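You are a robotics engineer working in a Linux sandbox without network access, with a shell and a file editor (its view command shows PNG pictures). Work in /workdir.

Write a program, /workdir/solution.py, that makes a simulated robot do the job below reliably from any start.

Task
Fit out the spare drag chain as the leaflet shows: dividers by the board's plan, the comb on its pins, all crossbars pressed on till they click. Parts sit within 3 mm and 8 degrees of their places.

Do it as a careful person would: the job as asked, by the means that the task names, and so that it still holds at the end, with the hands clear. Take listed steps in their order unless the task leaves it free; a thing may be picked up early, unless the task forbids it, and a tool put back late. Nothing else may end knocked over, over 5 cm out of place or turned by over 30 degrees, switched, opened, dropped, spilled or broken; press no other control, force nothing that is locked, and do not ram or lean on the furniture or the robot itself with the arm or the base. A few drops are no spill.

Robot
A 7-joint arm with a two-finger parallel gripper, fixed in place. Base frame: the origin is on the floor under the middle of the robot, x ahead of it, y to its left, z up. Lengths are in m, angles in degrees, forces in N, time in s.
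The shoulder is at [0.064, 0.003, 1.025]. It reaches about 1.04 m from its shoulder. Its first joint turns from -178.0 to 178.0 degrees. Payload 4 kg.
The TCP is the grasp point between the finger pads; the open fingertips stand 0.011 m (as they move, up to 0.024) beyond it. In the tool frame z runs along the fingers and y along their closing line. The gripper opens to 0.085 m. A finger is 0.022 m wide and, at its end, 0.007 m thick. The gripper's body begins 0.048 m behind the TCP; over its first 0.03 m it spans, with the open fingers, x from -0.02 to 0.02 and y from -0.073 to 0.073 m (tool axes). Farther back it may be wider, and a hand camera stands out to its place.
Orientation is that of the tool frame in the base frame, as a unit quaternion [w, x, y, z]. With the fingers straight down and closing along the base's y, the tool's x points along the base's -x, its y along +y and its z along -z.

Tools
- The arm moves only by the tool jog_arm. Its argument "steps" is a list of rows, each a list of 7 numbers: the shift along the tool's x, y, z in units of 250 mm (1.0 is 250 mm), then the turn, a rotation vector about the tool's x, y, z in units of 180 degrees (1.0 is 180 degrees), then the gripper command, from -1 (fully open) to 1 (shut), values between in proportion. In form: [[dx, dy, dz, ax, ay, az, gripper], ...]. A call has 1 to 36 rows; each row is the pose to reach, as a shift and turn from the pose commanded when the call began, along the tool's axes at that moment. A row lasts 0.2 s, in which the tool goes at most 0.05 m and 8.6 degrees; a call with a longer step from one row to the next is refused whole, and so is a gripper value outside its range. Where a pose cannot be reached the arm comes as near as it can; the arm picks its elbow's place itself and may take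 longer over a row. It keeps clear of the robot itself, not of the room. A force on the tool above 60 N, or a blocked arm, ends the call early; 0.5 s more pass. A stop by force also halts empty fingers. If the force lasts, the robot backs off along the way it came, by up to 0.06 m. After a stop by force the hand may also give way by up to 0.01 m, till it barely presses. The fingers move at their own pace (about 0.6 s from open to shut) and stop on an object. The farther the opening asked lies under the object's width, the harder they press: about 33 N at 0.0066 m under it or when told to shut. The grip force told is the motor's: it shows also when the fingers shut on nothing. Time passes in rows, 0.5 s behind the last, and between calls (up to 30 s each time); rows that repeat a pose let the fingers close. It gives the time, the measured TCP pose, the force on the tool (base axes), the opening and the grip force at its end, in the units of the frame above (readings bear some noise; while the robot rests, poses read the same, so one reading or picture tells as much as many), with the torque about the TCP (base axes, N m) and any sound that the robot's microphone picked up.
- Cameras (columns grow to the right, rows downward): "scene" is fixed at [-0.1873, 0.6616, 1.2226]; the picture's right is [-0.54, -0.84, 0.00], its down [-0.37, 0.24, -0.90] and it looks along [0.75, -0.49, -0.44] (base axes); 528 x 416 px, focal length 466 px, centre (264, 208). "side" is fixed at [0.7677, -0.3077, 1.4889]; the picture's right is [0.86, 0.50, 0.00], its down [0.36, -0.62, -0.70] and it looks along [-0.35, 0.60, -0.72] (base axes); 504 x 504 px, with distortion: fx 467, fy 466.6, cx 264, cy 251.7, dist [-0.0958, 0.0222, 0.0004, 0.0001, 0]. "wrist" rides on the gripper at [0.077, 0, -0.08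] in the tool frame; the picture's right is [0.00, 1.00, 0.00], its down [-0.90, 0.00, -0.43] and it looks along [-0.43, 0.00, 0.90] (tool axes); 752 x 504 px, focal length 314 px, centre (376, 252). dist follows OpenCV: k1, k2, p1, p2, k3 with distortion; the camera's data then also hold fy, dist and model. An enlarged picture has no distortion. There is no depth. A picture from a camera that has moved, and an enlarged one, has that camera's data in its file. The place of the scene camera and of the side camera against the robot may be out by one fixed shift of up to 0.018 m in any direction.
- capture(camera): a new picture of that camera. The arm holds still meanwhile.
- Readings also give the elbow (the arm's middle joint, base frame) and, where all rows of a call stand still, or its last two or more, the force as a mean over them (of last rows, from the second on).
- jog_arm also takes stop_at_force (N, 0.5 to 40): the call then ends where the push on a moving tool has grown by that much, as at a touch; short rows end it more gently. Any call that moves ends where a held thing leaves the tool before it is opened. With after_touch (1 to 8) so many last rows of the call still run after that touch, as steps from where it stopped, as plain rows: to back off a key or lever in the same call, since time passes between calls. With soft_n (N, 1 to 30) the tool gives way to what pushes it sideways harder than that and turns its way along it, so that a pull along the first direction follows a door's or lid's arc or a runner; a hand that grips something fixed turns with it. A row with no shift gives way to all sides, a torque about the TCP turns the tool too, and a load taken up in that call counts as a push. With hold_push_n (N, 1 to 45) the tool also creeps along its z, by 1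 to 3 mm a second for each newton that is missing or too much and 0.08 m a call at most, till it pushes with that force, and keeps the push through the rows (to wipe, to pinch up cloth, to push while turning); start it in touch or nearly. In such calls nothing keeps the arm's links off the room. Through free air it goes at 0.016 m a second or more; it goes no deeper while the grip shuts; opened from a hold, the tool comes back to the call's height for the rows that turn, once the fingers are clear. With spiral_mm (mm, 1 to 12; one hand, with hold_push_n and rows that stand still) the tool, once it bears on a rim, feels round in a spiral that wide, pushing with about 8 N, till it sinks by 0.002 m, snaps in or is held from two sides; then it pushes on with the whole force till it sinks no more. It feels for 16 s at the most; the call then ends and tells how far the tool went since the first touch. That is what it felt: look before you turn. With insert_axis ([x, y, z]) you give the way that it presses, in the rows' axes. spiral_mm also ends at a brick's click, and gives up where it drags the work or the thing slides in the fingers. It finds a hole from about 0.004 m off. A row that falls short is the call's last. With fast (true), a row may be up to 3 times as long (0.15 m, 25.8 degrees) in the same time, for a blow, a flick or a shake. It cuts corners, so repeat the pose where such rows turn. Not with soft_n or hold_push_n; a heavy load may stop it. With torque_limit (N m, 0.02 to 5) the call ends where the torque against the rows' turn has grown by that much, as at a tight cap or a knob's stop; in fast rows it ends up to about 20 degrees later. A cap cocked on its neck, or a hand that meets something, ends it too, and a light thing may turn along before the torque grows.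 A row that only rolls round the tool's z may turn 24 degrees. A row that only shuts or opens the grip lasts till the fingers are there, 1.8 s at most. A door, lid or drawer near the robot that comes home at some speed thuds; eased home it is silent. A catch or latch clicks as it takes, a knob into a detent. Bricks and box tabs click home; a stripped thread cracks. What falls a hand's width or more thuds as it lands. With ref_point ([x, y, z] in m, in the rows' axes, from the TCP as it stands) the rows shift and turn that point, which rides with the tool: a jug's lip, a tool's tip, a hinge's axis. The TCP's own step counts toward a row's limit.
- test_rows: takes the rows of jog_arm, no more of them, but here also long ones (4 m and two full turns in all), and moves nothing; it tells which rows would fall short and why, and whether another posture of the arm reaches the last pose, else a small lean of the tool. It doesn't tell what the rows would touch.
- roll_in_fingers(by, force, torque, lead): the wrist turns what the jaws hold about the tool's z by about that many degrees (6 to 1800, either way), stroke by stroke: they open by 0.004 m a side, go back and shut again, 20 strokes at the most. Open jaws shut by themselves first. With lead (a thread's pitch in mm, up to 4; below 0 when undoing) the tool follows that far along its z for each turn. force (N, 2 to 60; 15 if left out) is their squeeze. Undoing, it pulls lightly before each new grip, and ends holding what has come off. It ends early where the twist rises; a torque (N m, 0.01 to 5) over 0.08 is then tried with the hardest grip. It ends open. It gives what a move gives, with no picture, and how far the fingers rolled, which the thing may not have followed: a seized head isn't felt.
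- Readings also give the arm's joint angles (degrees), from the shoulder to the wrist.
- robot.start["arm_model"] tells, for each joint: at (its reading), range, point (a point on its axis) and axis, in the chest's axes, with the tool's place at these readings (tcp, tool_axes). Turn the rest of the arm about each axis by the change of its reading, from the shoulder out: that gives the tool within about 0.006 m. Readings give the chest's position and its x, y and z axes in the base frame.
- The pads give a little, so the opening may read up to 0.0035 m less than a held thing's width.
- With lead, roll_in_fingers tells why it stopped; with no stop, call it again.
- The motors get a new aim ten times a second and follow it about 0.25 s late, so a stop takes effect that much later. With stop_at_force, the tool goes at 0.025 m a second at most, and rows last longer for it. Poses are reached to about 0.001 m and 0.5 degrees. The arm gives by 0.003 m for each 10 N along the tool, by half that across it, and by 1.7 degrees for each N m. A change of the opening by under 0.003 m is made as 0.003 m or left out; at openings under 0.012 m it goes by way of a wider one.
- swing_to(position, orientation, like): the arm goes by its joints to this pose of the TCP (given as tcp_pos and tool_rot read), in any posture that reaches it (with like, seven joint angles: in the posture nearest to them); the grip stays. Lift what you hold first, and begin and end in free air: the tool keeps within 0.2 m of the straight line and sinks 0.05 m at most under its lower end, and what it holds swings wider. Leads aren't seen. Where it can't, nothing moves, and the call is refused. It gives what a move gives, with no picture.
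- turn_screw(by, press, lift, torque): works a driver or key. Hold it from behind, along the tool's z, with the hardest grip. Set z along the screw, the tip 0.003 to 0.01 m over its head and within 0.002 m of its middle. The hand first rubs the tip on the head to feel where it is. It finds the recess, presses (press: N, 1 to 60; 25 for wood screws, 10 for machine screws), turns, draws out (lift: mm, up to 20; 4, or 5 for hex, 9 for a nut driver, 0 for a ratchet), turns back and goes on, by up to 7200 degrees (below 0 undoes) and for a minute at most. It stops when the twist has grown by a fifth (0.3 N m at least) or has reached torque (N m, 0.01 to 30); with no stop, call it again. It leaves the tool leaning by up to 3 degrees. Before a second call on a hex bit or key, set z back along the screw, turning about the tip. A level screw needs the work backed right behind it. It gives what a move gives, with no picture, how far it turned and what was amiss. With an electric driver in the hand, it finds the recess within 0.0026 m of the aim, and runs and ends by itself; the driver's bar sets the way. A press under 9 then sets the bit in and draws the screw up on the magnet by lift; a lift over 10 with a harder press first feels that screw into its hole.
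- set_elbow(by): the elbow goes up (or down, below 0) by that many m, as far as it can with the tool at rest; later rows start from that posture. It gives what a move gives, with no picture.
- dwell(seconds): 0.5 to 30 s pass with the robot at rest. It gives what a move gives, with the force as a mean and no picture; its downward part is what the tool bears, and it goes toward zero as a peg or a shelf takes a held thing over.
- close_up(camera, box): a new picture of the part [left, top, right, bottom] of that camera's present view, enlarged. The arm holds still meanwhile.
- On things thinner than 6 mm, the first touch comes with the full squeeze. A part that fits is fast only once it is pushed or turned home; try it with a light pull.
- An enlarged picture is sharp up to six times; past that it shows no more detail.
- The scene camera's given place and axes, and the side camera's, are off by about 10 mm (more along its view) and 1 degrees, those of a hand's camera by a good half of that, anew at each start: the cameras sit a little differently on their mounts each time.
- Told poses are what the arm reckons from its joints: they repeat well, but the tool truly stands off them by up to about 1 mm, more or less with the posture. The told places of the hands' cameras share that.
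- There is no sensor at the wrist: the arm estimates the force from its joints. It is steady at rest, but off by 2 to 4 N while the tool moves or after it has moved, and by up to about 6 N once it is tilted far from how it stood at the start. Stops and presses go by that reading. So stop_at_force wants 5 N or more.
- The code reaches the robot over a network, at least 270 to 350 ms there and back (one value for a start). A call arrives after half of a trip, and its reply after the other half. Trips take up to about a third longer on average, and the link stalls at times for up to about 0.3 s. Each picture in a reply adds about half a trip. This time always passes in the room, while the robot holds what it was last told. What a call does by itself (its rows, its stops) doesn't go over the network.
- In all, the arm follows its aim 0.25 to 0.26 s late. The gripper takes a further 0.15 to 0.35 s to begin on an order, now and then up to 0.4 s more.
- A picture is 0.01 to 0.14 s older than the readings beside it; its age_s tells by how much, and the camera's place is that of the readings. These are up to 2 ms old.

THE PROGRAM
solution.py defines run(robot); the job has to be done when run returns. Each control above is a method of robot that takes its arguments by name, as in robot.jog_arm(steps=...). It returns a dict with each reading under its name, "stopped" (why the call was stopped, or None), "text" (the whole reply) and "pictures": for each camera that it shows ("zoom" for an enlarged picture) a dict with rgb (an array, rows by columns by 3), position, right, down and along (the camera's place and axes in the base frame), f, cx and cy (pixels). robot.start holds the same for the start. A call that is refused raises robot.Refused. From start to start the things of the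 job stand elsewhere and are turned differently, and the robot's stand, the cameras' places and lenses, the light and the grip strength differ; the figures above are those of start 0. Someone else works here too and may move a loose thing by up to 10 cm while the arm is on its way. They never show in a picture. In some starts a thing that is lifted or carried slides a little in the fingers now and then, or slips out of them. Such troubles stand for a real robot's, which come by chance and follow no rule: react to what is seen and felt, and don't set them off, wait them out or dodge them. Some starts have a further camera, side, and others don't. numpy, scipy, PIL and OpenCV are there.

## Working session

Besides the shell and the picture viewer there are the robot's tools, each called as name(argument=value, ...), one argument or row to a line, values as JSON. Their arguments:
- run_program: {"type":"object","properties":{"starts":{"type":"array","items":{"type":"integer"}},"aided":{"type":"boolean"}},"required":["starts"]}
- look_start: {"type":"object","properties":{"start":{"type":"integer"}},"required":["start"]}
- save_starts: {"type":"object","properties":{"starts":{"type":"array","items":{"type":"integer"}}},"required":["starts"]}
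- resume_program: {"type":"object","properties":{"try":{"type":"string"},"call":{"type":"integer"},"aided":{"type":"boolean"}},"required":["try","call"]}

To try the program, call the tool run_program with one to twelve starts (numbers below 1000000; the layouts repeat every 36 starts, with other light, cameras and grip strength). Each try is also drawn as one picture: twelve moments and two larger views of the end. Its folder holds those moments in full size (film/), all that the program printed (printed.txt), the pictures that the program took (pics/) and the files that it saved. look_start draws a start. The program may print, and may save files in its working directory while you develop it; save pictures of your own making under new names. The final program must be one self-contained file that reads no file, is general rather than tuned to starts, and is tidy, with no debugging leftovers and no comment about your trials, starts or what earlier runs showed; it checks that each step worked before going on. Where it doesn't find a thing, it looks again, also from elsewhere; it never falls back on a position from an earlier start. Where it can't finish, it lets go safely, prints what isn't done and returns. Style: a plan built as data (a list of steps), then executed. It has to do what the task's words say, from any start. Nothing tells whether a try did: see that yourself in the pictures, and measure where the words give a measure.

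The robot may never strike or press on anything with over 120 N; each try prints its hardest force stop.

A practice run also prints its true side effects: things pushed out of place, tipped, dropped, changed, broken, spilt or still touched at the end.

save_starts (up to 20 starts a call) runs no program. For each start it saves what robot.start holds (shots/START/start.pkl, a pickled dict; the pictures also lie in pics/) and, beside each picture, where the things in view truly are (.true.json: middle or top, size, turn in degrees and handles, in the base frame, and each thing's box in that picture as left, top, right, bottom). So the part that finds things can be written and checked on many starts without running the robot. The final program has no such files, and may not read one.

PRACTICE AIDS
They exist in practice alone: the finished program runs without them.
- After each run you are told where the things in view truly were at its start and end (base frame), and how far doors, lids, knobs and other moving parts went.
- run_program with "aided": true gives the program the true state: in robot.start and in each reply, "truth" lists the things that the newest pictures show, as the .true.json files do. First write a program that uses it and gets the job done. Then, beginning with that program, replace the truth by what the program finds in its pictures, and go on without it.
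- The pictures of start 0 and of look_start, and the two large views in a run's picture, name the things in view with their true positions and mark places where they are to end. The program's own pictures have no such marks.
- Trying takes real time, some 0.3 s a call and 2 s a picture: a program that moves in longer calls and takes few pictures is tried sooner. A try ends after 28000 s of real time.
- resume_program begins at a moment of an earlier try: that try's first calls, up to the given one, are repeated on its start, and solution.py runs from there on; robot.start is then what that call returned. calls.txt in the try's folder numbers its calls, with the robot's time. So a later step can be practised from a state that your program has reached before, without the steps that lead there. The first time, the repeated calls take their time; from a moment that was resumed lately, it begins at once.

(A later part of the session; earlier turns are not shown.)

run_program(
  starts=[239,240,241,242,243,244,245,246,247,248,249,250],
  aided=false,
)

```text
start 239: the program ran to its end; ended at 906 s after 486 calls; force stops 0; side effects: none; picture: runs/038_start239/film.png
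truly, at the start (base frame, m): yellow divider middle [0.336, 0.626, 0.764], turned -45.0 degrees; yellow divider middle [0.301, 0.661, 0.764], turned -45.0 degrees; yellow divider middle [0.276, 0.566, 0.764], turned -45.0 degrees; yellow divider middle [0.24, 0.601, 0.764], turned -45.0 degrees; yellow divider middle [0.216, 0.506, 0.764], turned -45.0 degrees; yellow divider middle [0.18, 0.541, 0.764], turned -45.0 degrees; strain relief comb middle [0.279, 0.312, 0.748], turned 61.0 degrees; blue crossbar middle [0.619, 0.315, 0.754], turned -45.0 degrees; blue crossbar middle [0.647, 0.286, 0.754], turned -45.0 degrees; blue crossbar middle [0.666, 0.218, 0.754], turned 73.0 degrees; blue crossbar middle [0.448, 0.212, 0.754], turned -166.0 degrees; blue crossbar middle [0.492, 0.128, 0.754], turned -102.0 degrees; blue crossbar middle [0.646, 0.125, 0.745], turned -114.0 degrees; chain kit board middle [0.424, 0.41, 0.748], turned -45.0 degrees; spare drag chain middle [0.453, 0.438, 0.775], turned -45.0 degrees
truly, at the end (base frame, m): yellow divider middle [0.446, 0.462, 0.778], turned -45.0 degrees; yellow divider middle [0.368, 0.508, 0.778], turned -46.0 degrees; yellow divider middle [0.522, 0.353, 0.778], turned -45.0 degrees; yellow divider middle [0.46, 0.416, 0.778], turned -45.0 degrees; yellow divider middle [0.383, 0.523, 0.778], turned -45.0 degrees; yellow divider middle [0.538, 0.369, 0.778], turned -46.0 degrees; strain relief comb middle [0.347, 0.543, 0.778], turned 136.0 degrees; blue crossbar middle [0.468, 0.423, 0.801], turned -44.0 degrees; blue crossbar middle [0.53, 0.361, 0.801], turned -45.0 degrees; blue crossbar middle [0.499, 0.392, 0.801], turned 135.0 degrees; blue crossbar middle [0.376, 0.516, 0.801], turned -45.0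 degrees; blue crossbar middle [0.407, 0.485, 0.801], turned -45.0 degrees; blue crossbar middle [0.437, 0.454, 0.801], turned -45.0 degrees; spare drag chain middle [0.453, 0.439, 0.775], turned -45.0 degrees; chain kit board middle [0.424, 0.41, 0.748], turned -45.0 degrees; chain leaflet middle [0.659, 0.656, 0.873], turned -30.0 degrees
The drag chain is fitted out.

start 240: the program ran to its end; ended at 1376 s after 734 calls; force stops 0; side effects: none; picture: runs/038_start240/film.png
truly, at the start (base frame, m): yellow divider middle [0.301, 0.661, 0.764], turned -45.0 degrees; yellow divider middle [0.265, 0.696, 0.764], turned -45.0 degrees; yellow divider middle [0.24, 0.601, 0.764], turned -45.0 degrees; yellow divider middle [0.205, 0.636, 0.764], turned -45.0 degrees; yellow divider middle [0.18, 0.541, 0.764], turned -45.0 degrees; yellow divider middle [0.145, 0.576, 0.764], turned -45.0 degrees; strain relief comb middle [0.175, 0.424, 0.759], turned 108.0 degrees; blue crossbar middle [0.595, 0.356, 0.754], turned 131.0 degrees; blue crossbar middle [0.612, 0.322, 0.754], turned -45.0 degrees; blue crossbar middle [0.628, 0.166, 0.745], turned 75.0 degrees; blue crossbar middle [0.431, 0.327, 0.754], turned 18.0 degrees; blue crossbar middle [0.52, 0.23, 0.754], turned -45.0 degrees; blue crossbar middle [0.491, 0.156, 0.754], turned -114.0 degrees
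truly, at the end (base frame, m): yellow divider middle [0.333, 0.543, 0.778], turned -45.0 degrees; yellow divider middle [0.502, 0.405, 0.778], turned 135.0 degrees; yellow divider middle [0.425, 0.451, 0.778], turned -45.0 degrees; yellow divider middle [0.41, 0.497, 0.778], turned -45.0 degrees; yellow divider middle [0.348, 0.559, 0.778], turned -45.0 degrees; yellow divider middle [0.487, 0.389, 0.778], turned -45.0 degrees; strain relief comb middle [0.312, 0.58, 0.778], turned -45.0 degrees; blue crossbar middle [0.494, 0.397, 0.801], turned 135.0 degrees; blue crossbar middle [0.464, 0.428, 0.801], turned -45.0 degrees; blue crossbar middle [0.433, 0.459, 0.801], turned 135.0 degrees; blue crossbar middle [0.371, 0.52, 0.801], turned -45.0 degrees; blue crossbar middle [0.402, 0.489, 0.801], turned -45.0 degrees; blue crossbar middle [0.34, 0.551, 0.801], turned -45.0 degrees; spare drag chain middle [0.417, 0.474, 0.775], turned -45.0 degrees; chain kit board middle [0.389, 0.446, 0.748], turned -45.0 degrees; chain leaflet middle [0.561, 0.732, 0.873], turned -55.0 degrees
Trying again: a divider slipped out of the fingers.
Trying again: the divider does not go into its place.
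Trying again: a divider slipped out of the fingers.
Trying again: a crossbar slipped out of the fingers.
The drag chain is fitted out.

start 241: the program ran to its end; ended at 928 s after 485 calls; force stops 0; side effects: none; picture: runs/038_start241/film.png
truly, at the start (base frame, m): yellow divider middle [0.336, 0.626, 0.764], turned -45.0 degrees; yellow divider middle [0.301, 0.661, 0.764], turned -45.0 degrees; yellow divider middle [0.276, 0.566, 0.764], turned -45.0 degrees; yellow divider middle [0.24, 0.601, 0.764], turned -45.0 degrees; yellow divider middle [0.216, 0.506, 0.764], turned -45.0 degrees; yellow divider middle [0.18, 0.541, 0.764], turned -45.0 degrees; strain relief comb middle [0.342, 0.377, 0.762], turned -92.0 degrees; blue crossbar middle [0.619, 0.315, 0.754], turned -45.0 degrees; blue crossbar middle [0.647, 0.286, 0.754], turned -45.0 degrees; blue crossbar middle [0.687, 0.227, 0.753], turned 42.0 degrees; blue crossbar middle [0.426, 0.286, 0.754], turned -152.0 degrees; blue crossbar middle [0.555, 0.194, 0.754], turned -45.0 degrees; blue crossbar middle [0.583, 0.166, 0.754], turned -45.0 degrees; chain kit board middle [0.424, 0.41, 0.748], turned -45.0 degrees; spare drag chain middle [0.453, 0.438, 0.775], turned -45.0 degrees
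truly, at the end (base frame, m): yellow divider middle [0.446, 0.462, 0.778], turned -45.0 degrees; yellow divider middle [0.368, 0.508, 0.778], turned -45.0 degrees; yellow divider middle [0.523, 0.354, 0.778], turned -45.0 degrees; yellow divider middle [0.461, 0.415, 0.778], turned -45.0 degrees; yellow divider middle [0.383, 0.524, 0.778], turned -45.0 degrees; yellow divider middle [0.538, 0.369, 0.778], turned -46.0 degrees; strain relief comb middle [0.347, 0.543, 0.778], turned -45.0 degrees; blue crossbar middle [0.468, 0.423, 0.801], turned -45.0 degrees; blue crossbar middle [0.499, 0.392, 0.801], turned -45.0 degrees; blue crossbar middle [0.53, 0.361, 0.801], turned -45.0 degrees; blue crossbar middle [0.376, 0.516, 0.801], turned -45.0 degrees; blue crossbar middle [0.406, 0.485, 0.801], turned -45.0 degrees; blue crossbar middle [0.437, 0.454, 0.801], turned -45.0 degrees; spare drag chain middle [0.453, 0.439, 0.775], turned -45.0 degrees; chain kit board middle [0.424, 0.41, 0.748], turned -45.0 degrees; chain leaflet middle [0.674, 0.653, 0.873], turned -57.0 degrees
The drag chain is fitted out.

start 242: the program ran to its end; ended at 923 s after 478 calls; force stops 0; side effects: none; picture: runs/038_start242/film.png
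truly, at the start (base frame, m): yellow divider middle [0.407, 0.626, 0.764], turned -45.0 degrees; yellow divider middle [0.371, 0.661, 0.764], turned -45.0 degrees; yellow divider middle [0.346, 0.566, 0.764], turned -45.0 degrees; yellow divider middle [0.311, 0.601, 0.764], turned -45.0 degrees; yellow divider middle [0.286, 0.506, 0.764], turned -45.0 degrees; yellow divider middle [0.251, 0.541, 0.764], turned -45.0 degrees; strain relief comb middle [0.361, 0.334, 0.762], turned 24.0 degrees; blue crossbar middle [0.689, 0.315, 0.754], turned -45.0 degrees; blue crossbar middle [0.718, 0.286, 0.754], turned -45.0 degrees; blue crossbar middle [0.757, 0.204, 0.751], turned 9.0 degrees; blue crossbar middle [0.523, 0.156, 0.751], turned -150.0 degrees; blue crossbar middle [0.645, 0.184, 0.754], turned 82.0 degrees; blue crossbar middle [0.591, 0.089, 0.753], turned -68.0 degrees; chain kit board middle [0.495, 0.41, 0.748], turned -45.0 degrees; spare drag chain middle [0.523, 0.438, 0.775], turned -45.0 degrees
truly, at the end (base frame, m): yellow divider middle [0.516, 0.461, 0.778], turned -45.0 degrees; yellow divider middle [0.439, 0.508, 0.778], turned -45.0 degrees; yellow divider middle [0.593, 0.353, 0.778], turned -45.0 degrees; yellow divider middle [0.532, 0.415, 0.778], turned -45.0 degrees; yellow divider middle [0.455, 0.523, 0.778], turned -45.0 degrees; yellow divider middle [0.609, 0.369, 0.778], turned -45.0 degrees; strain relief comb middle [0.418, 0.544, 0.778], turned 135.0 degrees; blue crossbar middle [0.539, 0.423, 0.801], turned -46.0 degrees; blue crossbar middle [0.57, 0.392, 0.801], turned -45.0 degrees; blue crossbar middle [0.601, 0.362, 0.801], turned 135.0 degrees; blue crossbar middle [0.447, 0.516, 0.801], turned 135.0 degrees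; blue crossbar middle [0.508, 0.454, 0.801], turned 135.0 degrees; blue crossbar middle [0.477, 0.485, 0.801], turned -45.0 degrees; spare drag chain middle [0.524, 0.439, 0.775], turned -45.0 degrees; chain kit board middle [0.495, 0.41, 0.748], turned -45.0 degrees; chain leaflet middle [0.714, 0.637, 0.873], turned -35.0 degrees
The drag chain is fitted out.

start 243: the program ran to its end; ended at 861 s after 438 calls; force stops 0; side effects: none; picture: runs/038_start243/film.png
truly, at the start (base frame, m): yellow divider middle [0.301, 0.59, 0.764], turned -45.0 degrees; yellow divider middle [0.265, 0.626, 0.764], turned -45.0 degrees; yellow divider middle [0.24, 0.53, 0.764], turned -45.0 degrees; yellow divider middle [0.205, 0.566, 0.764], turned -45.0 degrees; yellow divider middle [0.18, 0.47, 0.764], turned -45.0 degrees; yellow divider middle [0.145, 0.506, 0.764], turned -45.0 degrees; strain relief comb middle [0.257, 0.282, 0.76], turned -15.0 degrees; blue crossbar middle [0.583, 0.279, 0.754], turned -45.0 degrees; blue crossbar middle [0.675, 0.287, 0.754], turned 120.0 degrees; blue crossbar middle [0.624, 0.118, 0.745], turned 130.0 degrees; blue crossbar middle [0.429, 0.232, 0.754], turned -158.0 degrees; blue crossbar middle [0.528, 0.194, 0.754], turned -10.0 degrees; blue crossbar middle [0.528, 0.077, 0.754], turned 60.0 degrees; spare drag chain middle [0.417, 0.403, 0.775], turned -45.0 degrees; chain kit board middle [0.389, 0.375, 0.748], turned -45.0 degrees; chain leaflet middle [0.601, 0.582, 0.873], turned -49.0 degrees
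truly, at the end (base frame, m): yellow divider middle [0.41, 0.427, 0.778], turned -45.0 degrees; yellow divider middle [0.333, 0.472, 0.778], turned -45.0 degrees; yellow divider middle [0.486, 0.319, 0.778], turned -45.0 degrees; yellow divider middle [0.425, 0.38, 0.778], turned -45.0 degrees; yellow divider middle [0.348, 0.488, 0.778], turned -45.0 degrees; yellow divider middle [0.503, 0.334, 0.778], turned -45.0 degrees; strain relief comb middle [0.312, 0.509, 0.778], turned -45.0 degrees; blue crossbar middle [0.464, 0.357, 0.801], turned -46.0 degrees; blue crossbar middle [0.494, 0.326, 0.801], turned 135.0 degrees; blue crossbar middle [0.433, 0.388, 0.801], turned 135.0 degrees; blue crossbar middle [0.34, 0.48, 0.801], turned -45.0 degrees; blue crossbar middle [0.402, 0.419, 0.801], turned -46.0 degrees; blue crossbar middle [0.371, 0.449, 0.801], turned 135.0 degrees; spare drag chain middle [0.417, 0.403, 0.775], turned -45.0 degrees; chain kit board middle [0.389, 0.375, 0.748], turned -45.0 degrees; chain leaflet middle [0.601, 0.582, 0.873], turned -49.0 degrees
The drag chain is fitted out.

start 244: the program ran to its end; ended at 858 s after 451 calls; force stops 0; side effects: none; picture: runs/038_start244/film.png
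truly, at the start (base frame, m): yellow divider middle [0.301, 0.661, 0.764], turned -45.0 degrees; yellow divider middle [0.265, 0.696, 0.764], turned -45.0 degrees; yellow divider middle [0.24, 0.601, 0.764], turned -45.0 degrees; yellow divider middle [0.205, 0.636, 0.764], turned -45.0 degrees; yellow divider middle [0.18, 0.541, 0.764], turned -45.0 degrees; yellow divider middle [0.145, 0.576, 0.764], turned -45.0 degrees; strain relief comb middle [0.257, 0.404, 0.762], turned -141.0 degrees; blue crossbar middle [0.63, 0.424, 0.753], turned -101.0 degrees; blue crossbar middle [0.592, 0.289, 0.754], turned 146.0 degrees; blue crossbar middle [0.703, 0.343, 0.754], turned -148.0 degrees; blue crossbar middle [0.481, 0.273, 0.754], turned 78.0 degrees; blue crossbar middle [0.52, 0.23, 0.754], turned -45.0 degrees; blue crossbar middle [0.548, 0.202, 0.754], turned -45.0 degrees
truly, at the end (base frame, m): yellow divider middle [0.41, 0.497, 0.778], turned -45.0 degrees; yellow divider middle [0.333, 0.543, 0.778], turned -45.0 degrees; yellow divider middle [0.487, 0.389, 0.778], turned -45.0 degrees; yellow divider middle [0.425, 0.451, 0.778], turned -45.0 degrees; yellow divider middle [0.348, 0.558, 0.778], turned -44.0 degrees; yellow divider middle [0.503, 0.405, 0.778], turned -45.0 degrees; strain relief comb middle [0.312, 0.58, 0.778], turned 135.0 degrees; blue crossbar middle [0.464, 0.428, 0.801], turned -45.0 degrees; blue crossbar middle [0.433, 0.459, 0.801], turned 135.0 degrees; blue crossbar middle [0.494, 0.397, 0.801], turned 135.0 degrees; blue crossbar middle [0.34, 0.551, 0.801], turned 135.0 degrees; blue crossbar middle [0.371, 0.52, 0.801], turned -45.0 degrees; blue crossbar middle [0.402, 0.489, 0.801], turned -45.0 degrees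; spare drag chain middle [0.417, 0.474, 0.775], turned -45.0 degrees; chain kit board middle [0.389, 0.446, 0.748], turned -45.0 degrees; chain leaflet middle [0.634, 0.693, 0.873], turned -32.0 degrees
The drag chain is fitted out.

start 245: the program ran to its end; ended at 1082 s after 561 calls; force stops 0; side effects: none; picture: runs/038_start245/film.png
truly, at the start (base frame, m): yellow divider middle [0.407, 0.555, 0.764], turned -45.0 degrees; yellow divider middle [0.371, 0.59, 0.764], turned -45.0 degrees; yellow divider middle [0.346, 0.495, 0.764], turned -45.0 degrees; yellow divider middle [0.311, 0.53, 0.764], turned -45.0 degrees; yellow divider middle [0.286, 0.435, 0.764], turned -45.0 degrees; yellow divider middle [0.251, 0.47, 0.764], turned -45.0 degrees; strain relief comb middle [0.325, 0.38, 0.762], turned 0.0 degrees; blue crossbar middle [0.741, 0.28, 0.754], turned -72.0 degrees; blue crossbar middle [0.73, 0.179, 0.754], turned 64.0 degrees; blue crossbar middle [0.801, 0.201, 0.754], turned 4.0 degrees; blue crossbar middle [0.598, 0.152, 0.754], turned -45.0 degrees; blue crossbar middle [0.626, 0.124, 0.754], turned -45.0 degrees; blue crossbar middle [0.664, 0.001, 0.745], turned -75.0 degrees; chain kit board middle [0.495, 0.339, 0.748], turned -45.0 degrees; spare drag chain middle [0.523, 0.368, 0.775], turned -45.0 degrees
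truly, at the end (base frame, m): yellow divider middle [0.516, 0.391, 0.778], turned -44.0 degrees; yellow divider middle [0.439, 0.437, 0.778], turned -45.0 degrees; yellow divider middle [0.593, 0.283, 0.778], turned -45.0 degrees; yellow divider middle [0.532, 0.345, 0.778], turned -45.0 degrees; yellow divider middle [0.454, 0.453, 0.778], turned -45.0 degrees; yellow divider middle [0.609, 0.299, 0.778], turned -45.0 degrees; strain relief comb middle [0.418, 0.473, 0.778], turned -44.0 degrees; blue crossbar middle [0.57, 0.322, 0.801], turned -45.0 degrees; blue crossbar middle [0.539, 0.352, 0.801], turned 134.0 degrees; blue crossbar middle [0.601, 0.291, 0.801], turned -45.0 degrees; blue crossbar middle [0.446, 0.445, 0.801], turned 135.0 degrees; blue crossbar middle [0.477, 0.414, 0.801], turned -45.0 degrees; blue crossbar middle [0.508, 0.383, 0.801], turned -45.0 degrees; spare drag chain middle [0.523, 0.368, 0.775], turned -45.0 degrees; chain kit board middle [0.495, 0.34, 0.748], turned -45.0 degrees; chain leaflet middle [0.753, 0.561, 0.873], turned -57.0 degrees
Trying again: the comb is no longer where it was.
Trying again: a crossbar slipped out of the fingers.
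The drag chain is fitted out.

start 246: the program ran to its end; ended at 830 s after 445 calls; force stops 0; side effects: none; picture: runs/038_start246/film.png
truly, at the start (base frame, m): yellow divider middle [0.371, 0.661, 0.764], turned -45.0 degrees; yellow divider middle [0.336, 0.696, 0.764], turned -45.0 degrees; yellow divider middle [0.311, 0.601, 0.764], turned -45.0 degrees; yellow divider middle [0.276, 0.636, 0.764], turned -45.0 degrees; yellow divider middle [0.251, 0.541, 0.764], turned -45.0 degrees; yellow divider middle [0.216, 0.576, 0.764], turned -45.0 degrees; strain relief comb middle [0.235, 0.439, 0.759], turned 124.0 degrees; blue crossbar middle [0.654, 0.35, 0.754], turned -45.0 degrees; blue crossbar middle [0.682, 0.322, 0.754], turned -45.0 degrees; blue crossbar middle [0.713, 0.234, 0.751], turned -76.0 degrees; blue crossbar middle [0.472, 0.213, 0.753], turned 113.0 degrees; blue crossbar middle [0.57, 0.209, 0.754], turned -9.0 degrees; blue crossbar middle [0.637, 0.158, 0.752], turned -147.0 degrees
truly, at the end (base frame, m): yellow divider middle [0.481, 0.497, 0.778], turned -45.0 degrees; yellow divider middle [0.403, 0.543, 0.778], turned -45.0 degrees; yellow divider middle [0.558, 0.389, 0.778], turned -45.0 degrees; yellow divider middle [0.496, 0.451, 0.778], turned -45.0 degrees; yellow divider middle [0.419, 0.559, 0.778], turned -45.0 degrees; yellow divider middle [0.573, 0.404, 0.778], turned -45.0 degrees; strain relief comb middle [0.383, 0.58, 0.778], turned 135.0 degrees; blue crossbar middle [0.504, 0.459, 0.801], turned -45.0 degrees; blue crossbar middle [0.565, 0.397, 0.801], turned -45.0 degrees; blue crossbar middle [0.534, 0.428, 0.801], turned -45.0 degrees; blue crossbar middle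 [0.411, 0.551, 0.801], turned 135.0 degrees; blue crossbar middle [0.442, 0.52, 0.801], turned -45.0 degrees; blue crossbar middle [0.473, 0.489, 0.801], turned -45.0 degrees; spare drag chain middle [0.488, 0.474, 0.775], turned -45.0 degrees; chain kit board middle [0.46, 0.446, 0.748], turned -45.0 degrees; chain leaflet middle [0.681, 0.626, 0.873], turned -40.0 degrees
The drag chain is fitted out.

start 247: the program ran to its end; ended at 1061 s after 530 calls; force stops 0; side effects: none; picture: runs/038_start247/film.png
truly, at the start (base frame, m): yellow divider middle [0.194, 0.626, 0.764], turned -45.0 degrees; yellow divider middle [0.159, 0.661, 0.764], turned -45.0 degrees; yellow divider middle [0.134, 0.566, 0.764], turned -45.0 degrees; yellow divider middle [0.099, 0.601, 0.764], turned -45.0 degrees; yellow divider middle [0.074, 0.506, 0.764], turned -45.0 degrees; yellow divider middle [0.039, 0.541, 0.764], turned -45.0 degrees; strain relief comb middle [0.16, 0.461, 0.762], turned 42.0 degrees; blue crossbar middle [0.477, 0.315, 0.754], turned -45.0 degrees; blue crossbar middle [0.506, 0.286, 0.754], turned -45.0 degrees; blue crossbar middle [0.534, 0.258, 0.754], turned -45.0 degrees; blue crossbar middle [0.313, 0.194, 0.754], turned 149.0 degrees; blue crossbar middle [0.349, 0.134, 0.754], turned 89.0 degrees; blue crossbar middle [0.578, 0.236, 0.745], turned 149.0 degrees; chain kit board middle [0.283, 0.41, 0.748], turned -45.0 degrees; spare drag chain middle [0.311, 0.438, 0.775], turned -45.0 degrees
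truly, at the end (base frame, m): yellow divider middle [0.303, 0.462, 0.778], turned -45.0 degrees; yellow divider middle [0.227, 0.508, 0.778], turned -45.0 degrees; yellow divider middle [0.381, 0.354, 0.778], turned -44.0 degrees; yellow divider middle [0.319, 0.416, 0.778], turned -45.0 degrees; yellow divider middle [0.242, 0.523, 0.778], turned -45.0 degrees; yellow divider middle [0.396, 0.369, 0.778], turned -45.0 degrees; strain relief comb middle [0.205, 0.544, 0.778], turned -45.0 degrees; blue crossbar middle [0.296, 0.454, 0.801], turned -45.0 degrees; blue crossbar middle [0.327, 0.423, 0.801], turned -45.0 degrees; blue crossbar middle [0.357, 0.392, 0.801], turned -46.0 degrees; blue crossbar middle [0.265, 0.485, 0.801], turned 135.0 degrees; blue crossbar middle [0.234, 0.516, 0.801], turned 135.0 degrees; blue crossbar middle [0.388, 0.361, 0.801], turned -45.0 degrees; spare drag chain middle [0.311, 0.439, 0.775], turned -45.0 degrees; chain kit board middle [0.283, 0.41, 0.748], turned -45.0 degrees; chain leaflet middle [0.593, 0.546, 0.873], turned -37.0 degrees
Trying again: the comb is no longer where it was.
Trying again: the fingers did not get hold of the crossbar.
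The drag chain is fitted out.

start 248: the program ran to its end; ended at 960 s after 489 calls; force stops 0; side effects: none; picture: runs/038_start248/film.png
truly, at the start (base frame, m): yellow divider middle [0.336, 0.484, 0.764], turned -45.0 degrees; yellow divider middle [0.301, 0.52, 0.764], turned -45.0 degrees; yellow divider middle [0.276, 0.424, 0.764], turned -45.0 degrees; yellow divider middle [0.24, 0.46, 0.764], turned -45.0 degrees; yellow divider middle [0.216, 0.364, 0.764], turned -45.0 degrees; yellow divider middle [0.18, 0.4, 0.764], turned -45.0 degrees; strain relief comb middle [0.244, 0.313, 0.762], turned 97.0 degrees; blue crossbar middle [0.647, 0.254, 0.754], turned 56.0 degrees; blue crossbar middle [0.663, 0.173, 0.754], turned -49.0 degrees; blue crossbar middle [0.686, 0.032, 0.745], turned -5.0 degrees; blue crossbar middle [0.517, 0.088, 0.754], turned -46.0 degrees; blue crossbar middle [0.555, 0.053, 0.754], turned -45.0 degrees; blue crossbar middle [0.614, -0.018, 0.751], turned 25.0 degrees; green bead box middle [0.202, 0.732, 0.751], turned -45.0 degrees; spare drag chain middle [0.453, 0.297, 0.775], turned -45.0 degrees; chain kit board middle [0.424, 0.269, 0.748], turned -45.0 degrees
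truly, at the end (base frame, m): yellow divider middle [0.445, 0.32, 0.778], turned -45.0 degrees; yellow divider middle [0.368, 0.366, 0.778], turned -45.0 degrees; yellow divider middle [0.522, 0.212, 0.778], turned -45.0 degrees; yellow divider middle [0.461, 0.274, 0.778], turned -45.0 degrees; yellow divider middle [0.383, 0.382, 0.778], turned -45.0 degrees; yellow divider middle [0.537, 0.228, 0.778], turned -45.0 degrees; strain relief comb middle [0.347, 0.403, 0.778], turned 135.0 degrees; blue crossbar middle [0.53, 0.22, 0.801], turned 136.0 degrees; blue crossbar middle [0.468, 0.282, 0.801], turned -45.0 degrees; blue crossbar middle [0.499, 0.251, 0.801], turned 135.0 degrees; blue crossbar middle [0.376, 0.374, 0.801], turned -45.0 degrees; blue crossbar middle [0.406, 0.343, 0.801], turned -45.0 degrees; blue crossbar middle [0.437, 0.313, 0.801], turned 135.0 degrees; spare drag chain middle [0.453, 0.297, 0.775], turned -45.0 degrees; chain kit board middle [0.424, 0.269, 0.748], turned -45.0 degrees; chain leaflet middle [0.604, 0.548, 0.873], turned -43.0 degrees
Trying again: a crossbar slipped out of the fingers.
The drag chain is fitted out.

start 249: the program ran to its end; ended at 1047 s after 526 calls; force stops 0; side effects: none; picture: runs/038_start249/film.png
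truly, at the start (base frame, m): yellow divider middle [0.301, 0.59, 0.764], turned -45.0 degrees; yellow divider middle [0.265, 0.626, 0.764], turned -45.0 degrees; yellow divider middle [0.24, 0.53, 0.764], turned -45.0 degrees; yellow divider middle [0.205, 0.566, 0.764], turned -45.0 degrees; yellow divider middle [0.18, 0.47, 0.764], turned -45.0 degrees; yellow divider middle [0.145, 0.506, 0.764], turned -45.0 degrees; strain relief comb middle [0.313, 0.344, 0.762], turned 171.0 degrees; blue crossbar middle [0.571, 0.26, 0.754], turned 140.0 degrees; blue crossbar middle [0.612, 0.251, 0.754], turned -45.0 degrees; blue crossbar middle [0.652, 0.174, 0.751], turned -75.0 degrees; blue crossbar middle [0.397, 0.21, 0.754], turned -119.0 degrees; blue crossbar middle [0.52, 0.159, 0.754], turned -45.0 degrees; blue crossbar middle [0.545, 0.078, 0.751], turned 151.0 degrees
truly, at the end (base frame, m): yellow divider middle [0.41, 0.427, 0.778], turned -45.0 degrees; yellow divider middle [0.333, 0.473, 0.778], turned -45.0 degrees; yellow divider middle [0.425, 0.38, 0.778], turned -45.0 degrees; yellow divider middle [0.502, 0.334, 0.778], turned -45.0 degrees; yellow divider middle [0.349, 0.488, 0.778], turned -45.0 degrees; yellow divider middle [0.487, 0.319, 0.778], turned -45.0 degrees; strain relief comb middle [0.312, 0.508, 0.778], turned 135.0 degrees; blue crossbar middle [0.433, 0.388, 0.801], turned 135.0 degrees; blue crossbar middle [0.464, 0.357, 0.801], turned -45.0 degrees; blue crossbar middle [0.495, 0.326, 0.801], turned -45.0 degrees; blue crossbar middle [0.34, 0.48, 0.801], turned 135.0 degrees; blue crossbar middle [0.371, 0.45, 0.801], turned -45.0 degrees; blue crossbar middle [0.402, 0.419, 0.801], turned 135.0 degrees; spare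 drag chain middle [0.417, 0.403, 0.775], turned -45.0 degrees; chain kit board middle [0.389, 0.375, 0.748], turned -45.0 degrees; chain leaflet middle [0.621, 0.598, 0.873], turned -49.0 degrees
Trying again: a divider slipped out of the fingers.
Trying again: the crossbar is no longer where it was.
The drag chain is fitted out.

start 250: the program ran to its end; ended at 858 s after 442 calls; force stops 0; side effects: none; picture: runs/038_start250/film.png
truly, at the start (base frame, m): yellow divider middle [0.336, 0.555, 0.764], turned -45.0 degrees; yellow divider middle [0.301, 0.59, 0.764], turned -45.0 degrees; yellow divider middle [0.276, 0.495, 0.764], turned -45.0 degrees; yellow divider middle [0.24, 0.53, 0.764], turned -45.0 degrees; yellow divider middle [0.216, 0.435, 0.764], turned -45.0 degrees; yellow divider middle [0.18, 0.47, 0.764], turned -45.0 degrees; strain relief comb middle [0.212, 0.348, 0.762], turned 9.0 degrees; blue crossbar middle [0.619, 0.244, 0.754], turned -45.0 degrees; blue crossbar middle [0.698, 0.275, 0.754], turned 22.0 degrees; blue crossbar middle [0.686, 0.131, 0.75], turned 164.0 degrees; blue crossbar middle [0.511, 0.182, 0.754], turned 35.0 degrees; blue crossbar middle [0.555, 0.124, 0.754], turned -45.0 degrees; blue crossbar middle [0.596, 0.06, 0.753], turned -160.0 degrees; spare drag chain middle [0.453, 0.368, 0.775], turned -45.0 degrees; chain kit board middle [0.424, 0.339, 0.748], turned -45.0 degrees
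truly, at the end (base frame, m): yellow divider middle [0.444, 0.391, 0.778], turned -45.0 degrees; yellow divider middle [0.367, 0.437, 0.778], turned -44.0 degrees; yellow divider middle [0.521, 0.283, 0.778], turned -45.0 degrees; yellow divider middle [0.46, 0.345, 0.778], turned -45.0 degrees; yellow divider middle [0.383, 0.453, 0.778], turned -45.0 degrees; yellow divider middle [0.538, 0.299, 0.778], turned -45.0 degrees; strain relief comb middle [0.347, 0.473, 0.778], turned -45.0 degrees; blue crossbar middle [0.468, 0.352, 0.801], turned -45.0 degrees; blue crossbar middle [0.53, 0.291, 0.801], turned 135.0 degrees; blue crossbar middle [0.499, 0.322, 0.801], turned -45.0 degrees; blue crossbar middle [0.376, 0.445, 0.801], turned 135.0 degrees; blue crossbar middle [0.406, 0.414, 0.801], turned -45.0 degrees; blue crossbar middle [0.437, 0.383, 0.801], turned -44.0 degrees; spare drag chain middle [0.453, 0.368, 0.775], turned -45.0 degrees; chain kit board middle [0.424, 0.339, 0.748], turned -45.0 degrees; chain leaflet middle [0.614, 0.585, 0.873], turned -41.0 degrees
The drag chain is fitted out.
```

```bash
cd /workdir && ls runs/038_start240/film; python3 - <<'E'
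import cv2,numpy as np,glob
ims=[]
for s in range(239,251):
    fs=sorted(glob.glob(f'runs/038_start{s}/pics/*_zoom.png'),key=lambda f:int(f.split('/')[-1].split('_')[0]))
    pair=[cv2.resize(cv2.imread(fs[k]),None,fx=0.48,fy=0.48,interpolation=cv2.INTER_AREA) for k in (-12,-4)]
    im=np.hstack(pair); cv2.putText(im,str(s),(3,18),0,0.7,(0,0,255),2); ims.append(im)
cv2.imwrite('pics/m.png',np.vstack([np.hstack(ims[i:i+2]) for i in range(0,12,2)]))
E
```

```text
00_0s.png
01_40s.png
02_104s.png
03_154s.png
04_222s.png
05_323s.png
06_497s.png
07_681s.png
08_844s.png
09_985s.png
10_1212s.png
11_1376s.png
```

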